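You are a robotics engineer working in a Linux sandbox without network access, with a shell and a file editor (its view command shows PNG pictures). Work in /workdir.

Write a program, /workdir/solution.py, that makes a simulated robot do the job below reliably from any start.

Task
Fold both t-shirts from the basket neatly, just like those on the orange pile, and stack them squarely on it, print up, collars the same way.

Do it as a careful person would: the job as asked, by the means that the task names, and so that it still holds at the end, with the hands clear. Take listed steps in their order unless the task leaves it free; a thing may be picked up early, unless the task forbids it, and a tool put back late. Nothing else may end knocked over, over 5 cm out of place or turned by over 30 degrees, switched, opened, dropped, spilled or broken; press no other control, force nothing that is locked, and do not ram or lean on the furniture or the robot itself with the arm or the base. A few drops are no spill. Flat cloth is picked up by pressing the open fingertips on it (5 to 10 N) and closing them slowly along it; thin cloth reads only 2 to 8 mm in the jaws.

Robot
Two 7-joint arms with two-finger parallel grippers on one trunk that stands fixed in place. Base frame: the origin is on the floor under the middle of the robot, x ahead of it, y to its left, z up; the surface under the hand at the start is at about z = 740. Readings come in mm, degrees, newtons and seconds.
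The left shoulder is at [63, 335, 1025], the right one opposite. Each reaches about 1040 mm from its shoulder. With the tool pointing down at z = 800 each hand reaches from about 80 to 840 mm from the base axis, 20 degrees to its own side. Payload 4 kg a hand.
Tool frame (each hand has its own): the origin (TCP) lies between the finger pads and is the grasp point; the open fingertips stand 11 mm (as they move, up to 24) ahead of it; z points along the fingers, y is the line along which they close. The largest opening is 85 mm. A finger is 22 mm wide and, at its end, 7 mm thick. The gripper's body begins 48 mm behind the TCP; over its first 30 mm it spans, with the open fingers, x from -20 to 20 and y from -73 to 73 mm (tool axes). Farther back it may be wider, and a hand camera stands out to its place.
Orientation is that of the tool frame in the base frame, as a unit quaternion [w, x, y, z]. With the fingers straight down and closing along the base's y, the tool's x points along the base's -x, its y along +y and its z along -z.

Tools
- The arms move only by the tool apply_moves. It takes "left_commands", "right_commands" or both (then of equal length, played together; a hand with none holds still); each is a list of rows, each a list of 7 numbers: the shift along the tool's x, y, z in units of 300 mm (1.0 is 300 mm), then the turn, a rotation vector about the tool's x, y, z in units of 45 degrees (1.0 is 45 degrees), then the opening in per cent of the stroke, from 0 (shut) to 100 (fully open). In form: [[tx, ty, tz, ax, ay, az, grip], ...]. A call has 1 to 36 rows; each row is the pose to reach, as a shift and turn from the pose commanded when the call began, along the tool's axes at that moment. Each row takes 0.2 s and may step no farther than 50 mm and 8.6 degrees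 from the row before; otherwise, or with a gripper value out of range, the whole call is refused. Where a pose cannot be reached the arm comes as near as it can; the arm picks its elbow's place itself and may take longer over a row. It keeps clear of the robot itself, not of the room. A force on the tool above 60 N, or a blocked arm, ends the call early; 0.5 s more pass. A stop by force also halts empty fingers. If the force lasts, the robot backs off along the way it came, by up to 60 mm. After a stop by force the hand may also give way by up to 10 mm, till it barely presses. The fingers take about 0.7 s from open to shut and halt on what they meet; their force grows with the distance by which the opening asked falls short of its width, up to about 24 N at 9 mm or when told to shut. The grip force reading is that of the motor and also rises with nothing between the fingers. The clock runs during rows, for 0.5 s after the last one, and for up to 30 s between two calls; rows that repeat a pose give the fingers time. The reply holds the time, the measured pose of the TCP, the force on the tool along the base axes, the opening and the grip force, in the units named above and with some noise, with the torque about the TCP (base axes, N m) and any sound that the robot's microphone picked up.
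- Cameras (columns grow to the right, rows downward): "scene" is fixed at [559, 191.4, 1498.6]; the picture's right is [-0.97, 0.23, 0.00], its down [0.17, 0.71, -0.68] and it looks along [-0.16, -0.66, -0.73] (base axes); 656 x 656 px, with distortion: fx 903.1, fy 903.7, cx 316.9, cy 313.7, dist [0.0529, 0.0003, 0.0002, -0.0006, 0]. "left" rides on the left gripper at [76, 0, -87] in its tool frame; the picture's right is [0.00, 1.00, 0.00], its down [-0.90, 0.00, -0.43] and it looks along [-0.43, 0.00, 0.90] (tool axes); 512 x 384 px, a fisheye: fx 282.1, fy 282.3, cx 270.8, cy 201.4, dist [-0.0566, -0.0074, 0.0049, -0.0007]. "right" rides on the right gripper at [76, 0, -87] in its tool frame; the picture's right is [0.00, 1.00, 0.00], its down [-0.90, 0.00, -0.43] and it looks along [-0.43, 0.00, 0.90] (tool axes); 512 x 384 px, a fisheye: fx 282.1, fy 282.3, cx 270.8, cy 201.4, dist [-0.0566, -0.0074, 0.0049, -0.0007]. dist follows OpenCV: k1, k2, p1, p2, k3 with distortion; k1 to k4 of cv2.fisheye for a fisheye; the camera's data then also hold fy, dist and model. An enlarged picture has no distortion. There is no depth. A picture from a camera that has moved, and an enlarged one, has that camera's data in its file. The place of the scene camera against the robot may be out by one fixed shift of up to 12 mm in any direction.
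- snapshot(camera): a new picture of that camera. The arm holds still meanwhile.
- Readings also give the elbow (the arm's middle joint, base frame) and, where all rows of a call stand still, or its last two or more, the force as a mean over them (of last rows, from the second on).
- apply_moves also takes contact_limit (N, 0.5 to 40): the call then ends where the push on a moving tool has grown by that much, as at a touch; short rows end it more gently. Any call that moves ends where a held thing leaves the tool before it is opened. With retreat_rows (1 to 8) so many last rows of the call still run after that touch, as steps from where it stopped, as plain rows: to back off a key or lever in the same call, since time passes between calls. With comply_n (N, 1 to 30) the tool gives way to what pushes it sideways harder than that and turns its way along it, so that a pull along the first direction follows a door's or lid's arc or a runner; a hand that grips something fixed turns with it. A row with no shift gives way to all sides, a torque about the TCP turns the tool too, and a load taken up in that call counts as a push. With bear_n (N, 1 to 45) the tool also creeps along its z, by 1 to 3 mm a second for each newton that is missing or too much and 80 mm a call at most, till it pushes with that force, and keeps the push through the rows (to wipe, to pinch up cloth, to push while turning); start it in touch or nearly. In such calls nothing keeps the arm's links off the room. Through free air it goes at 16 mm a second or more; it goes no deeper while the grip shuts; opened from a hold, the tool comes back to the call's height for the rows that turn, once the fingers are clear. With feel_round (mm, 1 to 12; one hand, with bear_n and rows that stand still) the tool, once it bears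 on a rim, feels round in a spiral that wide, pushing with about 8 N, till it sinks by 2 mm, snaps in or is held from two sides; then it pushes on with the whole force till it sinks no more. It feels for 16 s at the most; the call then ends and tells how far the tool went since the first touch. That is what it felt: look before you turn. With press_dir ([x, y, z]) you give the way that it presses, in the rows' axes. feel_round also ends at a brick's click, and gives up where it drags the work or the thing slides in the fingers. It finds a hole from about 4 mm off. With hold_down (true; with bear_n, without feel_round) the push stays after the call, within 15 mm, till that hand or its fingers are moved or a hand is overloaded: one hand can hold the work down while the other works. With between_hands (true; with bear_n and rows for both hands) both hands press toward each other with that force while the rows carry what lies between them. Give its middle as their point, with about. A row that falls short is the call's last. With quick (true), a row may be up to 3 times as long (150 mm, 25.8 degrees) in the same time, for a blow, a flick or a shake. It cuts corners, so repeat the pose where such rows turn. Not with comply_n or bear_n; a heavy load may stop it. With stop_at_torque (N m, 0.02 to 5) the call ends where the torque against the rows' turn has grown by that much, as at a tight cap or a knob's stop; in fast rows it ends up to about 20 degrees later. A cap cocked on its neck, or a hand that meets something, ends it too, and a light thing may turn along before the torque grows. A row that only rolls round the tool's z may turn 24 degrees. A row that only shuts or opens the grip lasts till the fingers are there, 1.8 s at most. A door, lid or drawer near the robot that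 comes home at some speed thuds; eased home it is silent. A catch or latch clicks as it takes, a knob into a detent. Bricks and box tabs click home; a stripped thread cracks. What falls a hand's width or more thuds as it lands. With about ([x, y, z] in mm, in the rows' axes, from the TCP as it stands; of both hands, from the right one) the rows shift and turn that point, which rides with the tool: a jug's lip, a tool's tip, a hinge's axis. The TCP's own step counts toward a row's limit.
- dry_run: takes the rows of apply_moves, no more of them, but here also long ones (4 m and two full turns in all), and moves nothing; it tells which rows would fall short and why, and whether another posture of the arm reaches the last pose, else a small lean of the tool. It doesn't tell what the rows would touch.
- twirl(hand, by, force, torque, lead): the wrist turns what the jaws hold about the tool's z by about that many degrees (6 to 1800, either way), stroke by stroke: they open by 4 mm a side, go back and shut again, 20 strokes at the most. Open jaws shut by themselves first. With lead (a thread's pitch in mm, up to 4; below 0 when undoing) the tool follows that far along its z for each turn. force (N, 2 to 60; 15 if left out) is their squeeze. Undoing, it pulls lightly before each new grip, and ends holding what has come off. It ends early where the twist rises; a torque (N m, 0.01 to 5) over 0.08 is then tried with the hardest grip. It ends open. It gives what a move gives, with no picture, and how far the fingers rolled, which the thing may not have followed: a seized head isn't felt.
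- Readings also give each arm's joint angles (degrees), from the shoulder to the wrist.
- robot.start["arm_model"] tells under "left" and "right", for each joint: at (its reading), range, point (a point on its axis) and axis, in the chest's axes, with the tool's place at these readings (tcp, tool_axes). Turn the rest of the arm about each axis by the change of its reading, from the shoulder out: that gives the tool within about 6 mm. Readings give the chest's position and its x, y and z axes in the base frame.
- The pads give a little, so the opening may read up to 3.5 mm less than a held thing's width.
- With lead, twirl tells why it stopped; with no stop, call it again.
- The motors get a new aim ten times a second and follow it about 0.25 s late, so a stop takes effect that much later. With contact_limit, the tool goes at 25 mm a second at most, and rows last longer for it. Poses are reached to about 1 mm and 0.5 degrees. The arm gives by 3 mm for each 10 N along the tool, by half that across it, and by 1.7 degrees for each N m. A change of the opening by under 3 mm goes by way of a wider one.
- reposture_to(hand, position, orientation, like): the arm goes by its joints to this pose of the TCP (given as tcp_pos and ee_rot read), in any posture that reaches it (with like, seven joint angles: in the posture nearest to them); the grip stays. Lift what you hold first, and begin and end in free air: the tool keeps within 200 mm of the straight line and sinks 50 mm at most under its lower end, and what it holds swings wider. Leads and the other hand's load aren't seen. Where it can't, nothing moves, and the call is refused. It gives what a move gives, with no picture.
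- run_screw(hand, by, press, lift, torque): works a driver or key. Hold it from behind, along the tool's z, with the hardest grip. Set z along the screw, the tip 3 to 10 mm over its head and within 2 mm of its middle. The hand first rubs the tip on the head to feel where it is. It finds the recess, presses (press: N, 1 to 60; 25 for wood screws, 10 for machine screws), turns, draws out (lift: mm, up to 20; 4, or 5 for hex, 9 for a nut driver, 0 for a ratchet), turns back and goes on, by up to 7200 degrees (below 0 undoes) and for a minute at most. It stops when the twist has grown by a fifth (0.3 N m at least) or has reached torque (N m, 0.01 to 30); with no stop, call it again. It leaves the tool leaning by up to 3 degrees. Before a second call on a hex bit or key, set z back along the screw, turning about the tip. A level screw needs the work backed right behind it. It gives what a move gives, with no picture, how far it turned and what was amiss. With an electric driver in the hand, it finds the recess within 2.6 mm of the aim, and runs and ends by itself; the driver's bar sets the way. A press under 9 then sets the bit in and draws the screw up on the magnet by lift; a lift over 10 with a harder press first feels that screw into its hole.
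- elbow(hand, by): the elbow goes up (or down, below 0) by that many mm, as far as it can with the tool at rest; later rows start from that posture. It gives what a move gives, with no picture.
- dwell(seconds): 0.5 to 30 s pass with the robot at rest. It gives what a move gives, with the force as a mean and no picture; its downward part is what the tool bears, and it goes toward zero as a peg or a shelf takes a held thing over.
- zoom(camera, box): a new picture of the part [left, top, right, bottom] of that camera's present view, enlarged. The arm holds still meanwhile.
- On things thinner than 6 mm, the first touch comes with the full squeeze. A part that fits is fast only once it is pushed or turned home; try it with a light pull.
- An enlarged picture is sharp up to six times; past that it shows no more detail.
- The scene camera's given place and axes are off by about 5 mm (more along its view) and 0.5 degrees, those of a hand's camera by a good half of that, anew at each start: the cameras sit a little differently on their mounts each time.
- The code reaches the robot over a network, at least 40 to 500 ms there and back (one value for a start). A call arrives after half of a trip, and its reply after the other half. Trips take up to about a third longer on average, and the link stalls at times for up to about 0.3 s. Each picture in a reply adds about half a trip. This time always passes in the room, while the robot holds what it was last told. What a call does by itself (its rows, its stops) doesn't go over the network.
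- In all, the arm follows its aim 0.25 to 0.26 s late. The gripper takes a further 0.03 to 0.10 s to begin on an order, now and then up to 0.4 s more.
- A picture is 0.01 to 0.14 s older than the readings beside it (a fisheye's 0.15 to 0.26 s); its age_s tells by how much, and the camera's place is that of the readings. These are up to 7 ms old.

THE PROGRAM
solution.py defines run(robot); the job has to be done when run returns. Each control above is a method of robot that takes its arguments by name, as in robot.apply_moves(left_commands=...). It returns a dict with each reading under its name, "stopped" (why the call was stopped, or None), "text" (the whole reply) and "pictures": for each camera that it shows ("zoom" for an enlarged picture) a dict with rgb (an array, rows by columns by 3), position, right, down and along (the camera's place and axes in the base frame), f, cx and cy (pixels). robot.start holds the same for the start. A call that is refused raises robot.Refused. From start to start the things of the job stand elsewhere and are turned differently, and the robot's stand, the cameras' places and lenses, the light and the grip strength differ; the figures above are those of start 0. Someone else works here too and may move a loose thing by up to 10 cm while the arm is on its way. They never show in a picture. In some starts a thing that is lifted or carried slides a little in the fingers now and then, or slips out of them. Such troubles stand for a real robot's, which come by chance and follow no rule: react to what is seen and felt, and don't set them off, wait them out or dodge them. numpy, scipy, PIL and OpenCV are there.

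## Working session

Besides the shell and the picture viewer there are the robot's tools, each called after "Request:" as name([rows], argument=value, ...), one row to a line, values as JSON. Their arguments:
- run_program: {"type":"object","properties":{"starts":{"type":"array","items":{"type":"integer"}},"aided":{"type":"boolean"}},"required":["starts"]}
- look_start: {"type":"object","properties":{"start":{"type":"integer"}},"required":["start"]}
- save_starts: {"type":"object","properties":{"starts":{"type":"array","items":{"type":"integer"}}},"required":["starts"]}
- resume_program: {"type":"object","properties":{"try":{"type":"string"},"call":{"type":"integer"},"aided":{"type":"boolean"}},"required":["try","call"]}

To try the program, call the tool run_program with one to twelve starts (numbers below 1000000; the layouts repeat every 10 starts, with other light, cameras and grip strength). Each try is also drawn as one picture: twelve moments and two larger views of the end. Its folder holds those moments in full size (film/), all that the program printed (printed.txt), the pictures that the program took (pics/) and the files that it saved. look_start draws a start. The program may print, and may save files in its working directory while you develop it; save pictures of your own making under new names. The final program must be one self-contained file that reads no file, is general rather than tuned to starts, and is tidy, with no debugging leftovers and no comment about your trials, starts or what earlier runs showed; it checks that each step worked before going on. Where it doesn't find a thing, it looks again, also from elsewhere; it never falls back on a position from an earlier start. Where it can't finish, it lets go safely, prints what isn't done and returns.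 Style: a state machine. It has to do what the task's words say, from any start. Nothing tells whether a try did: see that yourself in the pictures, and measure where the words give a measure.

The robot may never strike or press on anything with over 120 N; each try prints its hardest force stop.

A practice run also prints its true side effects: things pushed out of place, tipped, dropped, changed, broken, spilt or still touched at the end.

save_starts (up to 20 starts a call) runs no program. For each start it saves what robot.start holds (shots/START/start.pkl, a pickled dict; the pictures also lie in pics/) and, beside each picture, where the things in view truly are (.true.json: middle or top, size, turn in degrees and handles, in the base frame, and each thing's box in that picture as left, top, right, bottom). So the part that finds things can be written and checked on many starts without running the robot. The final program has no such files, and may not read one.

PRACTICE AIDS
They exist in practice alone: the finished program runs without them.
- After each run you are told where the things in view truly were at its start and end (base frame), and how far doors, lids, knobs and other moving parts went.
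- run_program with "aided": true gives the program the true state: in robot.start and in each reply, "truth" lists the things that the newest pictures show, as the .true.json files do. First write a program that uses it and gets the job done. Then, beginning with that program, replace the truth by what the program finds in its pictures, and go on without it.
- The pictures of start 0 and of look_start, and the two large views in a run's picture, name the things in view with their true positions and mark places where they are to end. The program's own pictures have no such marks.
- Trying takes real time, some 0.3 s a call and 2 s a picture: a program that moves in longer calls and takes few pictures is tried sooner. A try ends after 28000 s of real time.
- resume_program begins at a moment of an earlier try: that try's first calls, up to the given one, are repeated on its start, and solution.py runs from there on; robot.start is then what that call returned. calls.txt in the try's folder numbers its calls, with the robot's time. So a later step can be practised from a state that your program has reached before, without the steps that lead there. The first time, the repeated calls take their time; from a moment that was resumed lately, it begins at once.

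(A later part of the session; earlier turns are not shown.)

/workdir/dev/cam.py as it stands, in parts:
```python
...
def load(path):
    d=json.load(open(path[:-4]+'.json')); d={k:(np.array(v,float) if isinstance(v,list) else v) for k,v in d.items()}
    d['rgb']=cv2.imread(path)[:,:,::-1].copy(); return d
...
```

```bash
cd /workdir; cat dev/e8.py; cat dev/e7.py; cat dev/cam.py; cat dev/kin.py; cat dev/clr.py; cat dev/ov.py
```

```text
def run(robot):
    A = Arms(robot)
    yc = -80
    pinch3(A, w=46, left=((436, yc + 64), rot("x", -15) @ tool(0, 0, 90), (-1, 0)), right=((436, yc - 64), rot("x", 15) @ tool(0, 0, -90), (-1, 0)))
    A.go(*both_ways(A.arc("left", (780, yc + 70), 125, 764, rot("x", -15) @ tool(0, 22, 90), n=16), A.arc("right", (780, yc - 62), 125, 764, rot("x", 15) @ tool(0, 22, -90), n=16)))
    P = dict(A.aim)
    A.go(*[{h: (p + d, R, 20) for h, (p, R, g) in P.items()} for d in ([3, 0, 0], [8, 0, 0], [22, 0, -2], [36, 0, 0])], {h: (p + [36, 0, 80], rot("y", -10) @ R, 20) for h, (p, R, g) in P.items()})
    posture(A, "right", [550, -350, 1000], tool(0, 0))
    close_look(A, "left", 620, yc)
    scoop(A, left=((618, yc + 78), -45), right=((618, yc - 72), 45))
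    a = np.array([np.cos(.35), np.sin(.35), 0]); l = np.cross(UP, a); c = np.array([407, 216, 782.])
    hw = np.linalg.norm(A.aim["left"][0] - A.aim["right"][0]) / 2 + 2
    def two(p, hd, pitch, spread):
        l = rot("z", hd)[:, 1]
        return dict(left=(p + hw * l, tool(hd - spread, pitch, 90), 0), right=(p - hw * l, tool(hd + spread, pitch, -90), 0))
    A.go(two(np.array([700, yc, 900]), 0, 45, 45), two(np.array([700, 0, 1020]), 10, 40, 45), two(c + 125 * a + 215 * UP, 20, 40, 50), dict(rows=2))
    A.truth(robot.snapshot(camera="scene"))
    A.go(two(c + 105 * a + 185 * UP, 20, 40, 55), two(c + 10 * a + 125 * UP, 20, 45, 70), two(c - 60 * a + 50 * UP, 20, 55, 85), two(c - 84 * a + 14 * UP, 20, 58, 88), step=30)
    P = dict(A.aim)
    A.go(*[{h: (p - R[:, 2] * [d, d, 0] + dz * UP, R, 30) for h, (p, R, g) in P.items()} for d, dz in ((-2, 6), (0, 12), (20, 13), (45, 14), (60, 90))])
    posture(A, "right", [450, -250, 1000], tool(0, 0))
    close_look(A, "left", 330, 190, 20)
    robot.snapshot(camera="scene")
def run(robot):
    A = Arms(robot)
    yc = -81
    posture(A, "right", [700, -400, 950], tool(0, 20))
    pinch3(A, w=36, left=((545, yc - 176), tool(0, 22), (0, -1)), right=((773, yc - 128), rot("x", 8) @ tool(0, 30), (0, -1)))
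    A.go(*both_ways(A.arc("right", (773, yc - 50), 32, 756, rot("x", -10) @ tool(0, 28)), A.arc("left", (545, yc - 2), 75, 756, rot("x", -45) @ tool(0, 15))))
    let_go(A, HANDS)
    posture(A, "left", [600, 300, 950], tool(0, 20))
    pinch3(A, w=36, right=((545, yc + 180), tool(0, 10), (0, 1)), left=((783, yc + 135), tool(0, 20), (0, 1)))
    A.go(*both_ways(A.arc("left", (783, yc + 43), 34, 756, rot("x", 10) @ tool(0, 32)), A.arc("right", (545, yc - 2), 75, 762, rot("x", 45) @ tool(0, 10))))
    let_go(A, HANDS)
    look2(A)
    posture(A, "right", [450, -350, 1000], tool(0, 0))
    pinch3(A, w=50, left=((440, yc), tool(0, 0, -90), (-1, 0)))
    A.go(*A.arc("left", (776, yc), 120, 764, tool(-25, 30, -65), n=16))
    let_go(A, ["left"])
    look2(A)
    posture(A, "right", [450, -350, 1000], tool(0, 0))
    pinch3(A, w=56, left=((636, yc), tool(0, 6, -90), (-1, 0)))
    a = np.array([np.cos(.35), np.sin(.35), 0]); c = np.array([407, 216, 782.])
    A.go(dict(left=([720, yc, 900], tool(-20, 25, -70), 0)), dict(left=([720, 0, 1020], tool(-20, 25, -70), 0)), dict(left=(c + 125 * a + 215 * UP, tool(20, 0, -90), 0)), dict(rows=2))
    A.truth(robot.snapshot(camera="scene"))
    A.go(dict(left=(c + 105 * a + 185 * UP, None, 0)), dict(left=(c + 10 * a + 125 * UP, None, 0)), dict(left=(c - 60 * a + 50 * UP, None, 0)), dict(left=(c - 78 * a + 16 * UP, None, 0)), step=30)
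    let_go(A, ["left"])
    posture(A, "left", [330, 190, 1020], tool(20, 10))
    A.go(dict(left=(None, None, 85)))
    A.truth(robot.zoom(camera="left", box=[130, 0, 410, 280]))
    robot.snapshot(camera="scene")
import numpy as np, cv2, json
def load(path):
    d=json.load(open(path[:-4]+'.json')); d={k:(np.array(v,float) if isinstance(v,list) else v) for k,v in d.items()}
    d['rgb']=cv2.imread(path)[:,:,::-1].copy(); return d
def project(pic, pts):
    d = np.asarray(pts, float) - pic["position"]
    x, y, z = d @ pic["right"], d @ pic["down"], d @ pic["along"]
    k = pic.get("dist")
    if pic.get("model") == "fisheye":
        r = np.hypot(x, y) + 1e-9
        t = np.arctan2(r, z)
        s = t * (1 + k[0] * t**2 + k[1] * t**4 + k[2] * t**6 + k[3] * t**8) / r
        ok = t < 1.08
    else:
        s = 1 / np.maximum(z, 1e-3)
        ok = z > 1
        if k is not None:
            r2 = (x * x + y * y) * s * s
            s = s * (1 + k[0] * r2 + k[1] * r2**2)
    return np.stack([pic["cx"] + pic["f"] * x * s, pic["cy"] + pic.get("fy", pic["f"]) * y * s], -1), ok
def ortho(pic,z=740,res=2.,X=(100,1200),Y=(-700,700)):
    xs=np.arange(X[0],X[1],res); ys=np.arange(Y[0],Y[1],res)
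    P=np.stack([*np.meshgrid(xs,ys,indexing='ij'),np.full((len(xs),len(ys)),float(z))],-1)
    uv,ok=project(pic,P); uv[~ok]=-9
    im=cv2.remap(pic['rgb'][:,:,::-1].copy(),uv[...,0].astype('f4'),uv[...,1].astype('f4'),cv2.INTER_LINEAR)
    for x in range(X[0],X[1],100):
        for y in range(Y[0],Y[1],100):
            cv2.circle(im,(int((y-Y[0])/res),int((x-X[0])/res)),1,(0,0,255),-1)
        cv2.putText(im,str(x),(0,int((x-X[0])/res)+4),0,.35,(0,255,255))
    for y in range(Y[0],Y[1],100): cv2.putText(im,str(y),(int((y-Y[0])/res)-12,10),0,.35,(0,255,255))
    return im
import numpy as np, pickle
from scipy.spatial.transform import Rotation as Rot
from base import *
import cv2
class Kin:
    def __init__(s, start, h):
        m=start['arm_model'][h]; c=np.array(start['chest position'])
        s.at=np.radians(m['at']); s.lim=np.radians(m['range']); s.pt=np.array(m['point'])+c; s.ax=np.array(m['axis']); s.ax/=np.linalg.norm(s.ax,axis=1)[:,None]
        s.tcp=np.array(m['tcp'])+c; s.R=np.array(m['tool_axes']).T
    def fk(s,q):
        R=np.eye(3); t=np.zeros(3); P=[];Ax=[]
        for i in range(7):
            p=R@s.pt[i]+t; a=R@s.ax[i]; P.append(p);Ax.append(a)
            T=cv2.Rodrigues(a*(q[i]-s.at[i]))[0]
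            R=T@R; t=T@(t-p)+p
        return R@s.tcp+t,R@s.R,np.array(P),np.array(Ax)
    def ik(s,p,R,q=None,n=40):
        q=s.at.copy() if q is None else q.copy()
        for it in range(n):
            pp,RR,P,Ax=s.fk(q)
            e=np.r_[(p-pp)/300,cv2.Rodrigues(R@RR.T)[0].ravel()]
            ne=np.linalg.norm(e)
            if ne<3e-3: break
            J=np.vstack([np.cross(Ax,pp-P).T/300,Ax.T])
            e2=e*min(1,.5/ne)
            for _ in range(2):
                dq=J.T@np.linalg.solve(J@J.T+.003*np.eye(6),e2)
                bad=((q<=s.lim[:,0])&(dq<0))|((q>=s.lim[:,1])&(dq>0))
                if not bad.any():break
                J[:,bad]=0
            q=np.clip(q+dq,s.lim[:,0],s.lim[:,1])
        return q,ne<3e-3
if __name__=='__main__':
    st=pickle.load(open('../shots/0/start.pkl','rb'))
    K=Kin(st,'left')
    print(K.fk(np.radians([33.7, 41.2, -9.2, 27.6, 0.9, 117.5, 139.5]))[0])
    for s in range(20):
        d=pickle.load(open(f'../shots/{s}/start.pkl','rb')); print(s,d['left_joint angles'],d['right_joint angles'])
    for y in (335,150,0,-150):
      print('y',y)
      for z in (760,900,1000,1100,1200,1300,1400,1500):
        out=[]
        for pitch in (25,0,-20,-45,-70,-90):
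            ok=[x for x in range(150,1150,25) if K.ik(np.array([x,y,z]),down(0,pitch))[1]]
            out.append('%4d:%4s-%4s'%(pitch,min(ok) if ok else '',max(ok) if ok else ''))
        print('%5d'%z,*out)
from lib import *
def shape(h,p,R,sw=0):
    w = np.asarray(p, float) - HAND * R[:, 2]
    d = w - SH[h]; D = np.linalg.norm(d); d = d / D
    a = (D * D + UPPER**2 - FORE**2) / (2 * D)
    up = UP - d * d[2]; up /= np.linalg.norm(up)
    side=np.cross(up,d)*(1 if h=='left' else -1)
    e = SH[h] + a * d + np.sqrt(max(UPPER**2 - a * a, 0)) * (up*np.cos(np.radians(sw))+side*np.sin(np.radians(sw)))
    t=np.linspace(0,1,12)[:,None]
    return np.vstack([SH[h]+(e-SH[h])*t,e+(w-e)*t,w+R[:,2]*260*t]),D,e
def cl(pl,Rl,pr,Rr,sl=0,sr=0):
    a,Da,ea=shape('left',pl,Rl,sl);b,Db,eb=shape('right',pr,Rr,sr)
    return int(np.linalg.norm(a[:,None]-b,axis=2).min()),int(Da),int(Db),eb.round().tolist()
if __name__=='__main__':
  for z in (850,745):
    print(z,cl([522,-293,z],tool(0,20),[783,-231,z],tool(0,15)))
    for sr in (0,30,60):
      for lr in (0,10):
        for pl in (0,20,35):
          print(z,sr,lr,pl,[cl([522,-293,z],tool(0,pl),[783,-231,z],rot('x',lr)@tool(0,pr),0,sr) for pr in (10,25)])
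#!/usr/bin/env python3
"""ov.py x0 x1 y0 y1 res cols files"""
import sys; sys.path.insert(0,'/workdir/dev')
from cam import *
x0,x1,y0,y1=map(int,sys.argv[1:5]); res=float(sys.argv[5]); cols=int(sys.argv[6])
ims=[ortho(load(f),748,res,(x0,x1),(y0,y1)) for f in sys.argv[7:]]
while len(ims)%cols: ims.append(ims[0]*0)
cv2.imwrite('/workdir/view/a.png',np.vstack([np.hstack(ims[i:i+cols]) for i in range(0,len(ims),cols)]))
```

```bash
cd /workdir; ls runs/012_start5 runs/012_start5/pics runs/012_start5/film; cat runs/012_start5/calls.txt | tail -40; cat runs/012_start5/printed.txt | cut -c1-330
```

```text
runs/012_start5:
calls.txt
film
film.png
pics
printed.txt
solution.py

runs/012_start5/film:
00_90s.png
01_95s.png
02_110s.png
03_117s.png
04_131s.png
05_139s.png
06_160s.png
07_171s.png
08_192s.png
09_199s.png
10_218s.png
11_218s.png

runs/012_start5/pics:
092_zoom.json
092_zoom.png
108_zoom.json
108_zoom.png
116_left.json
116_left.png
118_left.json
118_left.png
120_scene.json
120_scene.png
127_zoom.json
127_zoom.png
128_scene.json
128_scene.png
60 124.1 s apply_moves
61 124.8 s apply_moves
62 126.0 s apply_moves
63 128.4 s apply_moves
64 130.9 s apply_moves
65 132.6 s apply_moves
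66 135.8 s reposture_to
67 139.3 s reposture_to
68 140.7 s apply_moves
69 140.7 s zoom
70 145.3 s reposture_to
71 146.3 s apply_moves
72 150.4 s reposture_to
73 151.3 s apply_moves
74 152.1 s apply_moves
75 153.3 s apply_moves
76 156.2 s apply_moves
77 160.1 s apply_moves
78 162.1 s apply_moves
79 167.1 s reposture_to
80 171.2 s reposture_to
81 172.5 s apply_moves
82 172.6 s zoom
83 181.2 s reposture_to
84 188.2 s reposture_to
85 189.4 s apply_moves
86 190.3 s apply_moves
87 191.9 s apply_moves
88 191.9 s snapshot
89 194.2 s apply_moves
90 194.2 s snapshot
91 199.1 s apply_moves
92 199.2 s snapshot
93 201.4 s apply_moves
94 203.3 s apply_moves
95 207.0 s reposture_to
96 216.9 s reposture_to
97 218.2 s apply_moves
98 218.3 s zoom
99 218.4 s snapshot
posture left [  36.4   30.1    0.   103.6  -19.4   38.9 -112.1] [37.0, 30.1, 1.0, 103.4, -20.0, 39.4, -111.1] 4.6/5 [0.5 0.1 0.5] None
2 rows 1.0s/1   | l tip [416.4, -17.2, 771.1] err [3.4, -0.5, 1.4] o 46.5 F [-0.5, 0.0, 0.0]
posture right [ 15.9  23.    0.  116.9 -23.7  38.3 -87.4] [16.9, 22.9, 1.8, 117.1, -25.1, 38.6, -85.6] 4.1/3 [-0.5 -0.3 -0.4] None
2 rows 0.9s/2   | r tip [414.8, -142.4, 769.6] err [1.8, 0.9, -0.2] o 46.1 F [-1.4, 0.1, 0.6]
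1 rows 0.8s/2   | l tip [415.3, -16.3, 765.2] err [2.3, 0.4, 0.5] o 46.5 F [0.1, -0.5, 0.1] | r tip [414.4, -141.7, 765.2] err [1.4, 1.6, 0.5] o 46.1 F [0.6, 0.7, 0.1]
3 rows 1.2s/10   | l tip [412.8, -17.0, 743.7] err [-0.2, -0.3, 2.0] o 46.5 F [0.5, -0.6, 2.7] | r tip [413.0, -143.1, 744.0] err [0.0, 0.2, 2.3] o 46.5 F [0.8, -1.4, 3.1]
9 rows 2.9s/34   | l tip [434.9, -15.5, 753.2] err [-1.1, 0.5, -0.1] o 5.5 F [0.4, 0.0, 0.2] | r tip [434.9, -144.1, 754.1] err [-1.1, -0.2, 0.6] o 3.8 F [0.5, 0.1, 1.1]
16 rows 3.9s/46   | l tip [777.6, -11.5, 763.0] err [-2.4, -1.5, -1.0] o 5.5 F [-0.1, -0.2, 2.0] | r tip [781.8, -141.1, 761.9] err [1.8, 0.9, -2.1] o 3.8 F [1.0, 0.2, 1.5]
6 rows 2.0s/21   | l tip [814.5, -12.0, 841.1] err [-1.5, -2.0, -2.9] o 20.1 F [0.1, 0.7, 0.2] | r tip [814.7, -143.6, 841.9] err [-1.3, -1.6, -2.1] o 19.6 F [0.8, 0.2, -0.3]
posture right [-2.3 25.9  0.  77.  -0.  77.1  2.3] [-2.9, 25.9, -0.6, 77.0, 0.1, 77.1, 2.6] 5.0/11 [-0.1 -0.1  0. ] None
posture left [ 39.9  48.5   0.   36.1   7.8  84.3 -40.1] [40.2, 48.8, 1.0, 35.3, 7.1, 84.9, -39.7] 4.1/4 [-0.1 -0.2  0.3] None
1 rows 1.3s/2   | l tip [620.0, -80.1, 1010.5] err [0.0, -0.1, 0.5] o 84.9 F [0.1, -0.3, 1.2]
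TRUTH [[828.0, -49.0, 754.0], [834.0, -107.0, 752.0], [749.0, -84.0, 745.0], [733.0, 8.0, 751.0]] [853.0, -66.0, 751.0] 0.26 777.0 [[643.0, -149.0, 748.0], [846.0, -150.0, 772.0], [850.0, 4.0, 768.0], [644.0, 15.0, 756.0]] real 143
posture left [  20.1   45.8    0.   119.9 -149.8   45.3   81.6] [22.3, 45.4, 3.3, 119.9, -148.0, 46.0, 78.6] 8.7/9 [-0.   0.1  0.8] None
posture right [  -3.8   45.     0.   124.1 -125.1   51.3   79.5] [-4.1, 45.2, 0.0, 124.0, -124.7, 51.6, 79.7] 7.0/8 [ 0.3  0.5 -0.3] None
3 rows 1.2s/1   | l tip [616.8, -0.6, 789.1] err [0.6, -0.4, 1.9] o 56.1 F [1.4, -0.2, 1.6] | r tip [614.9, -155.4, 786.7] err [-1.3, -1.6, -0.6] o 56.7 F [-0.1, 0.7, -0.7]
2 rows 0.9s/1   | l tip [617.9, -1.5, 769.2] err [-0.4, 0.8, 0.5] o 56.1 F [0.4, -0.5, 0.3] | r tip [619.2, -151.9, 768.2] err [0.9, -0.2, -0.5] o 56.7 F [0.0, 0.0, 1.1]
5 rows 1.6s/6   | l tip [654.6, -38.0, 767.6] err [0.9, -0.4, -0.9] o 56.1 F [-0.3, 0.1, 2.2] | r tip [655.1, -115.0, 769.7] err [1.4, 1.3, 1.1] o 56.7 F [0.8, -0.1, 0.6]
8 rows 2.3s/24   | l tip [640.3, -23.5, 757.5] err [-0.1, 0.9, 0.4] o 4.4 F [0.0, -1.7, 0.4] | r tip [640.1, -129.1, 756.8] err [-0.3, 0.5, -0.4] o 3.6 F [0.0, 1.7, 0.2]
18 rows 4.9s/57   | l tip [505.6, 309.6, 993.5] err [-0.1, -0.7, -3.5] o 3.8 F [-0.2, -2.7, 0.5] | r tip [545.5, 208.7, 998.0] err [2.4, 1.3, 1.0] o 3.3 F [-1.8, 2.8, -0.7]
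TRUTH [[523.0, 316.0, 800.0], [575.0, 190.0, 801.0], [557.0, 227.0, 818.0], [518.0, 338.0, 876.0]] [569.0, 282.0, 799.0] 0.11 1008.0 [[492.0, 346.0, 803.0], [573.0, 161.0, 812.0], [640.0, 180.0, 831.0], [555.0, 369.0, 809.0]] real 255
12 rows 2.3s/25   | l tip [370.8, 259.8, 875.9] err [61.4, 21.2, 79.9] o 3.8 F [0.1, -1.7, 0.1] | r tip [402.1, 157.5, 870.7] err [55.3, 21.7, 74.7] o 3.3 F [-0.1, 1.0, -0.9] left hand out of reach, approached as far as the arm can: row 8 (row 8: joint 4 at its end (1 is at the shoulder); short by 10.0 mm and 1.0 degrees)
6 rows 1.9s/21   | l tip [343.5, 300.1, 969.7] err [-2.6, 2.3, 3.7] o 29.8 F [-0.5, 0.1, 0.3] | r tip [405.5, 107.4, 960.6] err [-2.8, -4.6, -0.1] o 30.3 F [0.4, 0.0, 0.4]
posture right [ 11.6  13.8   0.   94.9  -0.   71.4 -11.6] [12.6, 13.6, 1.7, 95.0, -0.5, 71.2, -10.7] 3.7/4 [-0.1 -0.4 -0.5] None
posture left [ 38.6  -4.5   0.  114.7  11.4  64.  -63.1] [33.6, -4.4, -4.2, 114.3, 10.8, 64.2, -62.0] 9.9/10 [-0.2  0.1  1. ] None
1 rows 1.3s/2   | l tip [329.7, 190.1, 1010.4] err [-0.3, 0.1, 0.4] o 84.9 F [-0.3, -0.2, -0.1]
TRUTH [[510.0, 314.0, 764.0], [550.0, 182.0, 748.0], [530.0, 224.0, 777.0], [450.0, 308.0, 792.0]] [529.0, 273.0, 746.0] 0.28 831.0 [[328.0, 285.0, 792.0], [385.0, 138.0, 814.0], [566.0, 136.0, 757.0], [521.0, 355.0, 762.0]] real 319
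```

View /workdir/runs/012_start5/film.png

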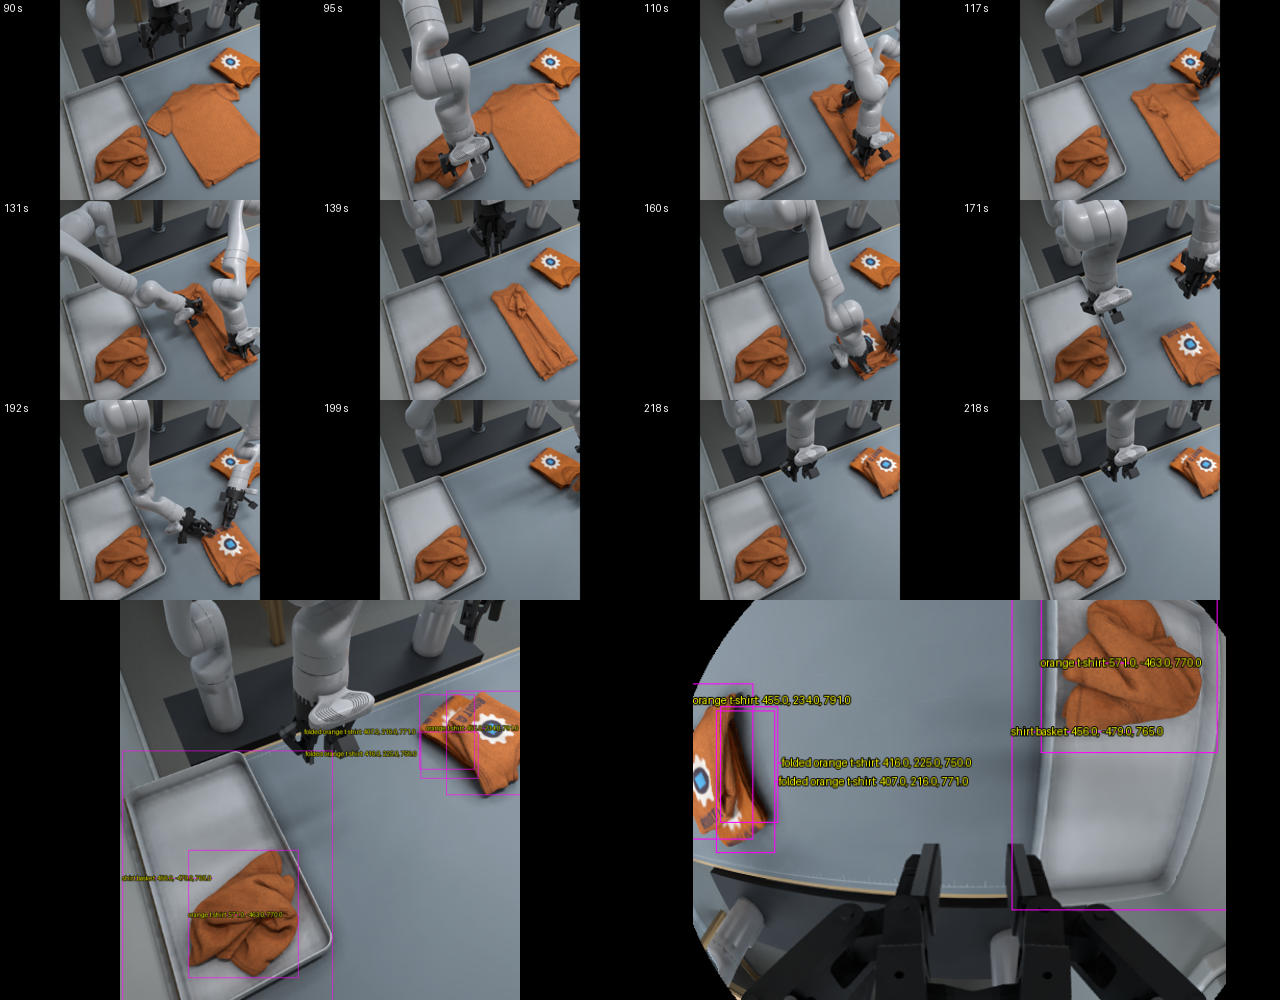

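View /workdir/start0/pics/000_scene.png

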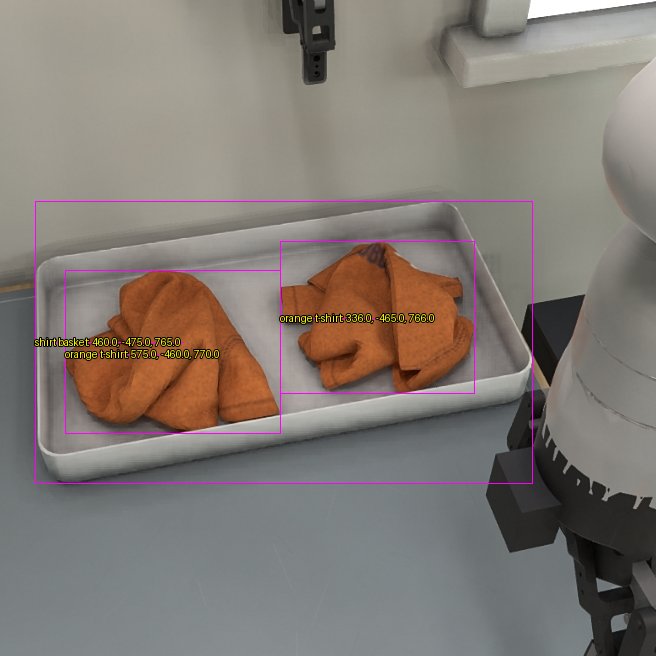

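```bash
cd /workdir; for r in 004_start5 005_start5 007_start5 009_start5 010_start5; do echo "== $r"; sed -n '/^def run/,$p' runs/$r/solution.py; done; cut -c1-260 runs/007_start5/printed.txt; tail -12 runs/007_start5/calls.txt; ls runs/00[4-9]_start5/pics runs/01[01]_start5/pics | tr '\n' ' '
```

```text
== 004_start5
def run(robot):
    import os
    S = int(os.getcwd().split("start")[-1].split("_")[0])
    A = Arms(robot)
    T0 = time.time()
    idx = 0 if S == 0 else 1
    tr = robot.start["truth"]
    shirts = [t for t in tr if t["name"] == "orange t-shirt"]
    other = np.array(shirts[1 - idx]["centre"]); c = np.array(shirts[idx]["centre"])
    def T(r=None):
        ts = [t for t in (r or A.last)["truth"] if t["name"] == "orange t-shirt"]
        t = max(ts, key=lambda t: np.linalg.norm(np.array(t["centre"]) - other))
        print("TRUTH", t["own_corners"], t["neck"], t["lies_open"], t["top_z"], "real", round(time.time() - T0), time.ctime())
        return np.array(t["own_corners"])
    def look(h, zoom=None):
        r = robot.snapshot(camera=h)
        if zoom: robot.zoom(camera=h, box=zoom)
        return r
    Q = dict(step=100, turn=20, kw=dict(quick=True))
    A.go(left=([420, 200, 1050], tool(0, 0, -90), 100), right=([450, -400, 1000], tool(0, 0, -90), 100), **Q)
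    A.go(left=([420, 150, 1000], tool(-55, 75), 100), right=([c[0], c[1], 840], tool(), 60), **Q)
    print(A.last["text"])
    A.go(right=([c[0], c[1], 790], tool(), 60), step=25)
    A.go(right=(None, None, 0))
    A.go(right=([c[0] + 30, c[1] + 60, 1100], tool(0, 20), 0))
    A.go(right=([600, -100, 1300], tool(20, 60), 0))
    k = T(look("left", [130, 20, 410, 300]))
    hold, free = "right", "left"
    for rep in range(2):
        sg = 1 if free == "left" else -1
        i = k[:, 2].argmin(); tip = k[i]
        d = A.pos(hold) - tip; L = np.linalg.norm(d)
        g = tip + d / L * 22
        print("hang", L, i)
        R = tool(-55 if free == "left" else 40, 65)
        A.go(**{free: (g - R[:, 2] * 70, R, 100)})
        look(free)
        A.go(**{free: (g + R[:, 2] * 8, R, 100)}, step=30)
        A.go(**{free: (None, None, 0)})
        look(free)
        if rep == 0:
            A.go(left=([560, 0, 1200], tool(-45, 70), 0), right=([600, -200, 1200], tool(20, 40), 0))
            A.go(right=(None, None, 100))
            A.go(left=([600, -80, 1470], tool(-35, 80), 0), right=([380, -290, 1100], tool(40, 75), 100))
            hold, free = free, hold
            k = T(look("right", [130, 20, 410, 300]))
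    W = L - 22 - 10
    yc = -60
    A.go(left=([480, yc + W / 2 - 40, 1250], tool(-25, 55), 0), right=([480, yc - W / 2 + 40, 1150], tool(25, 55), 0))
    A.go(left=([400, yc + W / 2, 1200], tool(-25, 40), 0), right=([400, yc - W / 2, 1200], tool(25, 40), 0))
    T(look("scene"))
    A.go(left=([400, yc + W / 2, 1080], tool(-25, 30), 0), right=([400, yc - W / 2, 1080], tool(25, 30), 0))
    A.go(left=([780, yc + W / 2, 775], tool(-25, 30), 0), right=([780, yc - W / 2, 775], tool(25, 30), 0))
    A.go(left=(None, None, 60), right=(None, None, 60))
    A.go(left=([740, yc + W / 2 + 20, 900], None, 60), right=([740, yc - W / 2 - 20, 900], None, 60))
    A.go(left=([500, 90, 1200], tool(0, 18), 100), right=([500, -200, 1200], tool(0, 18), 100), **Q)
    look("left"); T(look("right", [60, 0, 360, 260]))
    for _ in range(4):
        t = time.time(); robot.dwell(seconds=1); print("dwell", time.time() - t)
== 005_start5
def run(robot):
    A = Arms(robot)
    A.pinch(left=((716, 128), tool(-45, 0, -90), 45), right=((537, -55), tool(-45, 0, 90), 45))
    A.go(dict(left=([716, 128, 830], None, 0), right=([537, -55, 830], None, 0)), step=30)
    robot.snapshot(camera="right"); robot.snapshot(camera="scene")
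    yc, hw = -88, 128
    def both(x, z, pitch, g=0, dw=0):
        return dict(left=([x, yc + hw + dw, z], tool(0, pitch, -90), g), right=([x, yc - hw - dw, z], tool(0, pitch, 90), g))
    A.go(both(700, 1170, 35), both(830, 1160, 48))
    A.truth(robot.snapshot(camera="scene"))
    A.go(both(770, 1080, 42), both(480, 800, 35), both(440, 760, 35))
    A.go(both(440, 752, 35, 25) | dict(rows=2), both(410, 760, 35, 25) | dict(rows=2), both(390, 840, 35, 25))
    A.look()
== 007_start5
def run(robot):
    import os
    N = int(os.getcwd().split("/")[-1][:3]); print(N, time.ctime())
    A = Arms(robot)
    a, b, hw = [((790, 160), (510, -155), 212), ((752, 143), (520, -107), 172)][N % 2]
    pinch2(A, right=(b, tool(-45, 0, 90), 40), left=(a, tool(45, 20, -180) if 0 else tool(30, 18), 40))
    yc = -88
    def both(x, z, pitch, g=0, dw=0):
        pl, pr = [x, yc + hw + dw, z], [x, yc - hw - dw, z]
        return dict(left=(pl, lean("left", pl, tool(0, pitch, 80)), g), right=(pr, lean("right", pr, tool(0, pitch, 90)), g))
    A.go(dict(left=([*a, 830], None, 0), right=([*b, 830], None, 0)), both(700, 1150, 0), both(830, 1130, 0))
    A.truth(); print(A.last["left_joint angles"], A.last["right_joint angles"])
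    x = 440 + (hw - 128) * .6
    A.go(both(770, 1050, 20), both(x + 40, 795, 25), both(x, 756, 30))
    A.go(both(x - 3, 752, 30, 22), both(x - 25, 762, 30, 22) | dict(rows=2), both(x - 30, 840, 20, 22))
    print(A.last["left_joint angles"], A.last["right_joint angles"])
    A.look()
== 009_start5
def run(robot):
    A = Arms(robot)
    yc = -81
    posture(A, "left", [450, 100, 1000], tool())
    pinch3(A, right=((783, yc - 130), tool(0, 15), (0, -1)), left=((522, yc - 192), tool(0, 20), (0, -1)))
    robot.snapshot(camera="scene")
    A.go(*both_ways(A.arc("right", (783, yc - 48), 32, 756, rot("x", -28) @ tool(0, 25)), A.arc("left", (522, yc + 14), 75, 756, rot("x", -45) @ tool(0, 10))))
    robot.snapshot(camera="scene")
    let_go(A, HANDS)
    look2(A)
    pinch3(A, left=((783, yc + 135), tool(0, 20), (0, 1)), right=((525, yc + 192), tool(0, 10), (0, 1)))
    A.go(*both_ways(A.arc("left", (783, yc + 43), 34, 756, rot("x", 20) @ tool(0, 38)), A.arc("right", (525, yc - 14), 75, 762, rot("x", 45) @ tool(0, 10))))
    robot.snapshot(camera="scene")
    let_go(A, HANDS)
    look2(A)
== 010_start5
def run(robot):
    A = Arms(robot)
    yc = -81
    posture(A, "right", [700, -400, 950], tool(0, 20))
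    pinch3(A, left=((522, yc - 192), tool(0, 22), (0, -1)), right=((783, yc - 130), rot("x", 8) @ tool(0, 30), (0, -1)))
    robot.snapshot(camera="scene")
    A.go(*both_ways(A.arc("right", (783, yc - 48), 32, 756, rot("x", -10) @ tool(0, 28)), A.arc("left", (522, yc + 14), 75, 756, rot("x", -45) @ tool(0, 15))))
    robot.snapshot(camera="scene")
    let_go(A, HANDS)
    look2(A)
    posture(A, "left", [700, 300, 950], tool(0, 20))
    pinch3(A, right=((525, yc + 192), tool(0, 10), (0, 1)), left=((783, yc + 135), tool(0, 20), (0, 1)))
    A.go(*both_ways(A.arc("left", (783, yc + 43), 34, 756, rot("x", 10) @ tool(0, 32)), A.arc("right", (525, yc - 14), 75, 762, rot("x", 45) @ tool(0, 10))))
    robot.snapshot(camera="scene")
    let_go(A, HANDS)
    look2(A)
7 Tue Dec 22 13:40:04 2026
posture right [25.9 36.8  0.  87.8 -0.  55.4 19.1] [25.5, 36.9, -0.5, 87.8, 0.4, 55.3, 19.1] 3.0/2 [ 0.   0.2 -0.5] None
posture left [ 21.6  55.8   0.   51.6  15.9  62.1 -57.8] [21.8, 56.0, 0.9, 51.0, 14.8, 62.5, -56.9] 3.0/2 [-0.2 -0.1 -0.3] None
3 rows 1.2s/2   | l tip [750.9, 142.1, 781.1] err [-1.1, -0.9, 1.1] o 40.3 F [-0.4, -0.1, -0.1] | r tip [519.0, -108.5, 781.6] err [-1.0, -1.5, 1.6] o 39.7 F [-0.3, -0.1, 0.6]
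3 rows 1.2s/4   | l tip [753.3, 143.9, 743.4] err [0.8, 0.6, 3.1] o 40.7 F [-0.7, 0.0, 4.9] | r tip [520.6, -105.9, 740.6] err [0.6, 1.1, 0.4] o 39.7 F [-0.6, -0.2, 3.4]
4 rows 6.7s/41   | l tip [751.6, 143.5, 752.1] err [-0.4, 0.5, -1.3] o 3.4 F [-0.5, 0.1, -0.6] | r tip [519.8, -107.3, 751.6] err [-0.2, -0.3, -1.3] o 3.8 F [-0.2, 0.3, 0.7]
16 rows 4.0s/46   | l tip [830.4, 87.0, 1128.8] err [0.4, 3.0, -1.2] o 3.4 F [-0.2, -0.4, -0.8] | r tip [830.2, -258.6, 1130.2] err [0.2, 1.4, 0.2] o 3.8 F [-0.3, 0.8, -0.8]
TRUTH [[860.0, 69.0, 786.0], [886.0, -229.0, 784.0], [825.0, -319.0, 1101.0], [808.0, 138.0, 1090.0]] [784.0, -82.0, 1098.0] 0.26 1144.0 [[808.0, 138.0, 1090.0], [825.0, -319.0, 1101.0], [843.0, -322.0, 1090.0], [862.0, 135.0, 1067.0]] real 97
[18.1, 43.3, 2.7, 36.0, -2.7, 61.7, -96.7] [2.2, 42.0, -9.7, 36.0, 8.5, 68.2, 81.7]
15 rows 3.8s/23   | l tip [469.2, 83.0, 758.0] err [2.8, -1.0, 2.0] o 3.4 F [-0.7, 0.0, -0.1] | r tip [467.2, -256.6, 754.9] err [0.8, 3.4, -1.1] o 3.8 F [0.1, -1.1, 0.8]
5 rows 1.0s/6   | l tip [453.1, 83.8, 758.5] err [16.7, -0.2, -81.5] o 21.5 F [0.2, 0.3, -0.9] | r tip [459.1, -257.8, 754.3] err [22.7, 2.2, -85.7] o 22.1 F [0.0, 0.7, 0.1] right hand out of reach, approached as far as the arm can: row 2 (row 2: joint 4 at it
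[72.1, 42.7, 34.9, 129.0, 5.5, -6.8, -135.2] [24.2, 37.9, 9.0, 145.1, -7.8, -31.4, 79.3]
6 rows 3.4s/4   | l tip [480.9, 30.7, 1133.2] err [0.9, 0.7, 3.2] o 85.2 F [0.9, 0.2, -0.4] | r tip [477.2, -236.4, 1129.3] err [-2.8, -6.4, -0.7] o 85.2 F [0.0, 0.2, 0.7]
joints [23.5, 19.4, -30.5, 68.2, 23.9, 83.4, -51.4] [95.7, 15.1, 101.9, 89.7, -16.9, 75.6, 5.8]
TRUTH [[812.0, 76.0, 743.0], [816.0, -223.0, 751.0], [478.0, -322.0, 744.0], [489.0, 149.0, 751.0]] [399.0, -82.0, 742.0] 0.95 770.0 [[481.0, 146.0, 758.0], [478.0, -322.0, 744.0], [814.0, -229.0, 742.0], [812.0, 76.0, 743.0]] real 131
34 60.8 s zoom
35 62.4 s dwell
36 65.4 s reposture_to
37 68.4 s reposture_to
38 69.6 s apply_moves
39 70.8 s apply_moves
40 77.5 s apply_moves
41 81.5 s apply_moves
42 85.3 s apply_moves
43 86.3 s apply_moves
44 89.7 s apply_moves
45 89.7 s zoom
runs/004_start5/pics: 000_left.json 000_left.png 000_right.json 000_right.png 000_scene.json 000_scene.png 010_left.json 010_left.png 011_zoom.json 011_zoom.png 013_left.json 013_left.png 017_left.json 017_left.png 022_right.json 022_right.png 023_zoom.json 023_zoom.png 025_right.json 025_right.png 029_right.json 029_right.png 032_scene.json 032_scene.png 040_left.json 040_left.png 041_right.json 041_right.png 042_zoom.json 042_zoom.png  runs/005_start5/pics: 051_right.json 051_right.png 052_scene.json 052_scene.png 054_scene.json 054_scene.png 059_zoom.json 059_zoom.png  runs/006_start5/pics: 062_zoom.json 062_zoom.png 073_zoom.json 073_zoom.png 082_zoom.json 082_zoom.png  runs/007_start5/pics: 058_zoom.json 058_zoom.png  runs/008_start5/pics: 058_zoom.json 058_zoom.png  runs/009_start5/pics: 059_zoom.json 059_zoom.png  runs/010_start5/pics: 060_zoom.json 060_zoom.png 071_scene.json 071_scene.png 073_scene.json 073_scene.png 079_zoom.json 079_zoom.png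 092_scene.json 092_scene.png 098_zoom.json 098_zoom.png  runs/011_start5/pics: 060_zoom.json 060_zoom.png 091_zoom.json 091_zoom.png 106_zoom.json 106_zoom.png 115_scene.json 115_scene.png 121_zoom.json 121_zoom.png 122_scene.json 122_scene.png 
```

```bash
cd /workdir; python3 dev/ov.py 200 1000 -500 400 1.8 3 runs/004_start5/pics/042_zoom.png runs/006_start5/pics/062_zoom.png runs/006_start5/pics/073_zoom.png runs/006_start5/pics/082_zoom.png runs/007_start5/pics/058_zoom.png runs/010_start5/pics/079_zoom.png runs/010_start5/pics/098_zoom.png runs/011_start5/pics/091_zoom.png runs/012_start5/pics/108_zoom.png; sed -n '/^def run/,$p' runs/006_start5/solution.py
```

```text
def run(robot):
    A = Arms(robot)
    def rel(h, xy, d):
        return [{h: (None, None, 22), "rows": 2}, dict(rows=1), {h: ([xy[0], xy[1] + d, 780], None, 22)}, {h: ([xy[0], xy[1] + d, 850], None, 22)}]
    A.pinch(left=((510, 98), tool(0, 5), 40), right=((520, -288), tool(0, 5), 40))
    A.go(*A.arc("right", (520, -92), 70), *rel("right", (520, -92), 10), dict(right=([520, -260, 900], None, None)))
    A.go(*A.arc("left", (510, -102), 70), *rel("left", (510, -102), -10))
    A.look()
    A.pinch(left=((780, 56), tool(0, 22), 40), right=((788, -240), tool(0, 22), 40))
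    A.go(*A.arc("right", (788, -132), 35, n=6), *rel("right", (788, -132), 8), dict(right=([740, -260, 900], None, None)))
    A.go(*A.arc("left", (780, -52), 35, n=6), *rel("left", (780, -52), -8))
    A.look()
```

View /workdir/view/a.png

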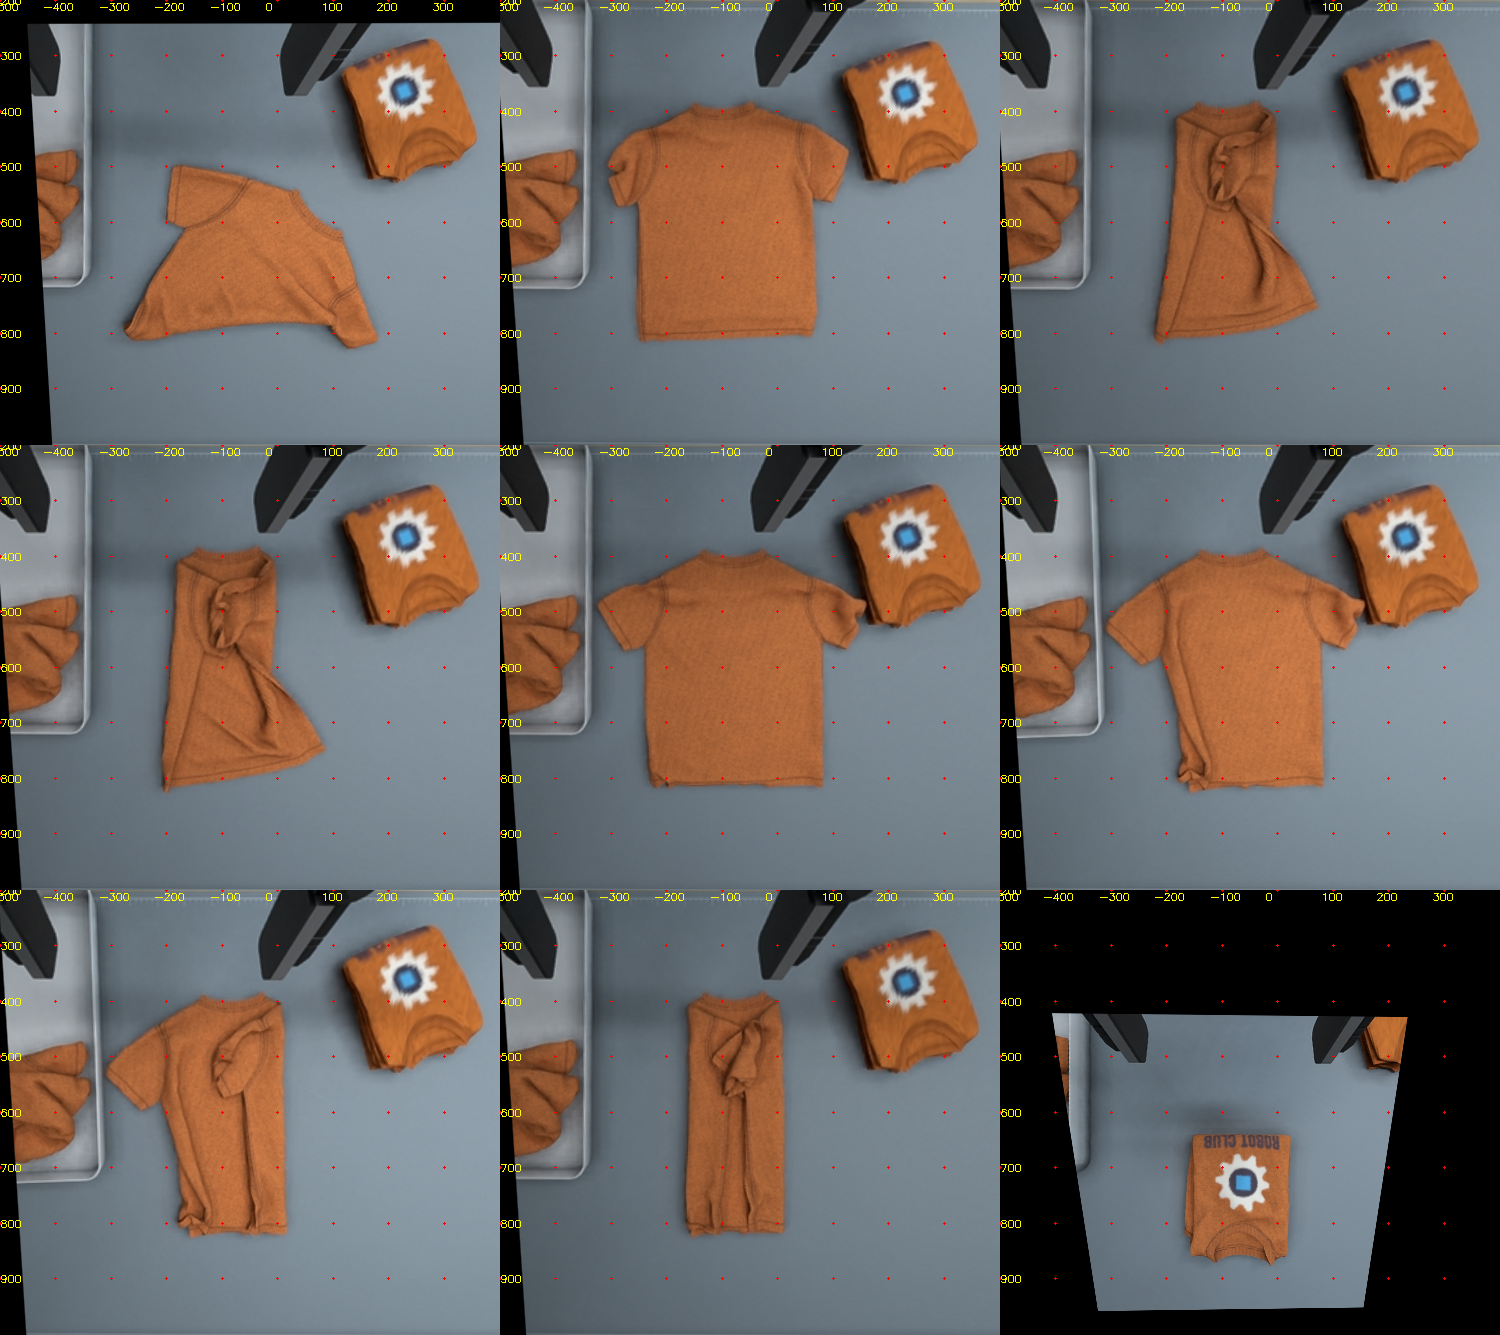

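```bash
cd /workdir; python3 - <<'E'
import pickle,json,numpy as np
for s in (0,1,7,13,19):
    d=pickle.load(open(f'shots/{s}/start.pkl','rb'))
    m=d['arm_model']
    print(s,d['chest position'],d['chest axes'],m['left']['point'][:2],m['right']['point'][:2],d['left_tcp_pos'],d['right_tcp_pos'])
print(m['left']['range'],m['right']['range'])
print(d['text']); print(d.keys()); print({k:(v if k!='rgb' else v.shape) for k,v in d['pictures']['left'].items()})
E
for s in 0 1 2 3 4 5 6 7 8 9 10 15; do python3 -c "
import json,glob
seen={}
for f in glob.glob('/workdir/shots/$s/pics/*.true.json'):
    d=json.load(open(f)); d=d if isinstance(d,list) else d.get('things',d)
    for t in d: seen[(t['name'],tuple(t.get('centre',t.get('top',[]))))]=1
print($s,[(k[0][:12],k[1]) for k in seen])
"; done; cat runs/012_start5/pics/108_zoom.json
```

```text
0 [-0.0, 0.0, 1024.8] [[1.0, 0.0004, 0.0], [-0.0004, 1.0, 0.0], [0.0, 0.0, 1.0]] [[60.0, 330.0, -128.4], [62.9, 334.6, 0.0]] [[60.0, -330.0, -128.4], [58.4, -335.1, 0.0]] [376.0, -11.2, 1030.9] [402.2, -569.6, 1047.4]
1 [-0.0, -0.1, 1024.8] [[1.0, 0.0, 0.0], [0.0, 1.0, 0.0], [0.0, 0.0, 1.0]] [[60.0, 330.0, -128.4], [64.4, 333.2, 0.0]] [[60.0, -330.0, -128.4], [54.7, -329.0, 0.0]] [374.4, -37.0, 1060.9] [287.6, -358.6, 1006.0]
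7 [-0.0, -0.1, 1024.8] [[1.0, 0.0, 0.0], [0.0, 1.0, 0.0], [0.0, 0.0, 1.0]] [[60.0, 330.0, -128.4], [63.6, 334.0, 0.0]] [[60.0, -330.0, -128.4], [54.7, -330.7, 0.0]] [537.6, -78.2, 1033.3] [265.5, -375.2, 1015.3]
13 [-0.0, 0.0, 1024.9] [[1.0, 0.0004, 0.0], [-0.0004, 1.0, 0.0], [0.0, 0.0, 1.0]] [[60.0, 330.0, -128.4], [64.3, 333.2, 0.0]] [[60.0, -330.0, -128.4], [59.3, -335.3, 0.0]] [374.6, -33.8, 1098.3] [354.3, -514.2, 1068.8]
19 [-0.1, -0.0, 1024.8] [[1.0, 0.0, 0.0], [0.0, 1.0, 0.0], [0.0, 0.0, 1.0]] [[60.0, 330.0, -128.4], [63.7, 333.9, 0.0]] [[60.0, -330.0, -128.4], [54.8, -328.5, 0.0]] [376.1, -6.2, 1013.3] [336.9, -313.4, 1064.0]
[[-175.0, 175.0], [-126.0, 126.0], [-175.0, 175.0], [2.0, 145.0], [-175.0, 175.0], [-117.0, 117.0], [-175.0, 175.0]] [[-175.0, 175.0], [-126.0, 126.0], [-175.0, 175.0], [2.0, 145.0], [-175.0, 175.0], [-117.0, 117.0], [-175.0, 175.0]]
time_s: 0.0
left_tcp_pos: [376.1, -6.2, 1013.3]
left_ee_rot: [0.0, 0.0, 1.0, 0.0]
left_ft_force: [1.1, 0.1, -1.3]
left_ft_torque: [0.0, 0.0, -0.03]
left_opening: 85.1
left_finger_force: 0.1
left_joint angles: [43.9, 22.6, -4.0, 84.3, 1.6, 73.2, 132.0]
left_elbow: [180.3, 220.7, 1414.0]
right_tcp_pos: [336.9, -313.4, 1064.0]
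right_ee_rot: [0.0, 0.0, 1.0, 0.0]
right_ft_force: [0.1, -0.7, -1.5]
right_ft_torque: [0.01, 0.01, -0.03]
right_opening: 85.6
right_finger_force: 0.2
right_joint angles: [-106.5, -36.8, -61.5, 105.7, -31.9, 93.3, -131.4]
right_elbow: [124.3, -79.8, 1357.1]
chest position: [-0.1, -0.0, 1024.8]
chest axes: [[1.0, 0.0, 0.0], [0.0, 1.0, 0.0], [0.0, 0.0, 1.0]]
dict_keys(['stopped', 'text', 'time_s', 'left_tcp_pos', 'left_ee_rot', 'left_ft_force', 'left_ft_torque', 'left_opening', 'left_finger_force', 'left_joint angles', 'left_elbow', 'right_tcp_pos', 'right_ee_rot', 'right_ft_force', 'right_ft_torque', 'right_opening', 'right_finger_force', 'right_joint angles', 'right_elbow', 'chest position', 'chest axes', 'pictures', 'arm_model'])
{'position': array([ 299.8,   -6.2, 1101.4]), 'right': array([ 0.0011,  1.    , -0.0014]), 'down': array([ 9.032e-01, -4.000e-04,  4.292e-01]), 'along': array([ 0.4292, -0.0017, -0.9032]), 'f': 282.1, 'cx': 270.8, 'cy': 201.4, 'fy': 282.3, 'dist': array([-0.0566, -0.0074,  0.0049, -0.0007]), 'model': 'fisheye', 'age_s': 0.176, 'rgb': (384, 512, 3)}
0 [('orange t-shi', (575.0, -460.0, 770.0)), ('orange t-shi', (336.0, -465.0, 766.0)), ('shirt basket', (460.0, -475.0, 765.0)), ('folded orang', (386.0, 256.0, 771.0)), ('folded orang', (393.0, 263.0, 750.0))]
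1 [('orange t-shi', (719.0, -410.0, 770.0)), ('orange t-shi', (480.0, -415.0, 766.0)), ('shirt basket', (605.0, -424.0, 765.0))]
2 [('orange t-shi', (732.0, -304.0, 770.0)), ('orange t-shi', (493.0, -315.0, 766.0)), ('shirt basket', (618.0, -322.0, 765.0)), ('folded orang', (520.0, 342.0, 771.0))]
3 [('orange t-shi', (633.0, -411.0, 770.0)), ('orange t-shi', (394.0, -418.0, 766.0)), ('shirt basket', (519.0, -426.0, 765.0)), ('folded orang', (423.0, 188.0, 771.0))]
4 [('orange t-shi', (676.0, -356.0, 770.0)), ('orange t-shi', (437.0, -366.0, 766.0)), ('shirt basket', (561.0, -373.0, 765.0))]
5 [('orange t-shi', (571.0, -463.0, 770.0)), ('orange t-shi', (332.0, -470.0, 766.0)), ('shirt basket', (456.0, -479.0, 765.0)), ('folded orang', (407.0, 216.0, 771.0)), ('folded orang', (416.0, 225.0, 750.0))]
6 [('orange t-shi', (631.0, -410.0, 770.0)), ('orange t-shi', (392.0, -416.0, 766.0)), ('shirt basket', (517.0, -425.0, 765.0))]
7 [('orange t-shi', (576.0, -352.0, 770.0)), ('orange t-shi', (337.0, -360.0, 766.0)), ('shirt basket', (462.0, -368.0, 765.0))]
8 [('orange t-shi', (726.0, -406.0, 770.0)), ('orange t-shi', (487.0, -417.0, 766.0)), ('shirt basket', (612.0, -424.0, 765.0)), ('folded orang', (517.0, 270.0, 771.0))]
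9 [('orange t-shi', (728.0, -306.0, 770.0)), ('orange t-shi', (489.0, -316.0, 766.0)), ('shirt basket', (614.0, -323.0, 765.0))]
10 [('orange t-shi', (575.0, -460.0, 770.0)), ('orange t-shi', (336.0, -465.0, 766.0)), ('shirt basket', (460.0, -475.0, 765.0)), ('folded orang', (386.0, 256.0, 771.0))]
15 [('orange t-shi', (571.0, -463.0, 770.0)), ('orange t-shi', (332.0, -470.0, 766.0)), ('shirt basket', (456.0, -479.0, 765.0)), ('folded orang', (407.0, 216.0, 771.0))]
{"position": [668.4, -78.1, 1137.3], "right": [0.0004, -0.9999, 0.018], "down": [-0.9785, 0.0033, 0.2065], "along": [-0.2065, -0.0177, -0.9782], "f": 345.0, "cx": 257.7, "cy": 384.8, "age_s": 0.214}
```

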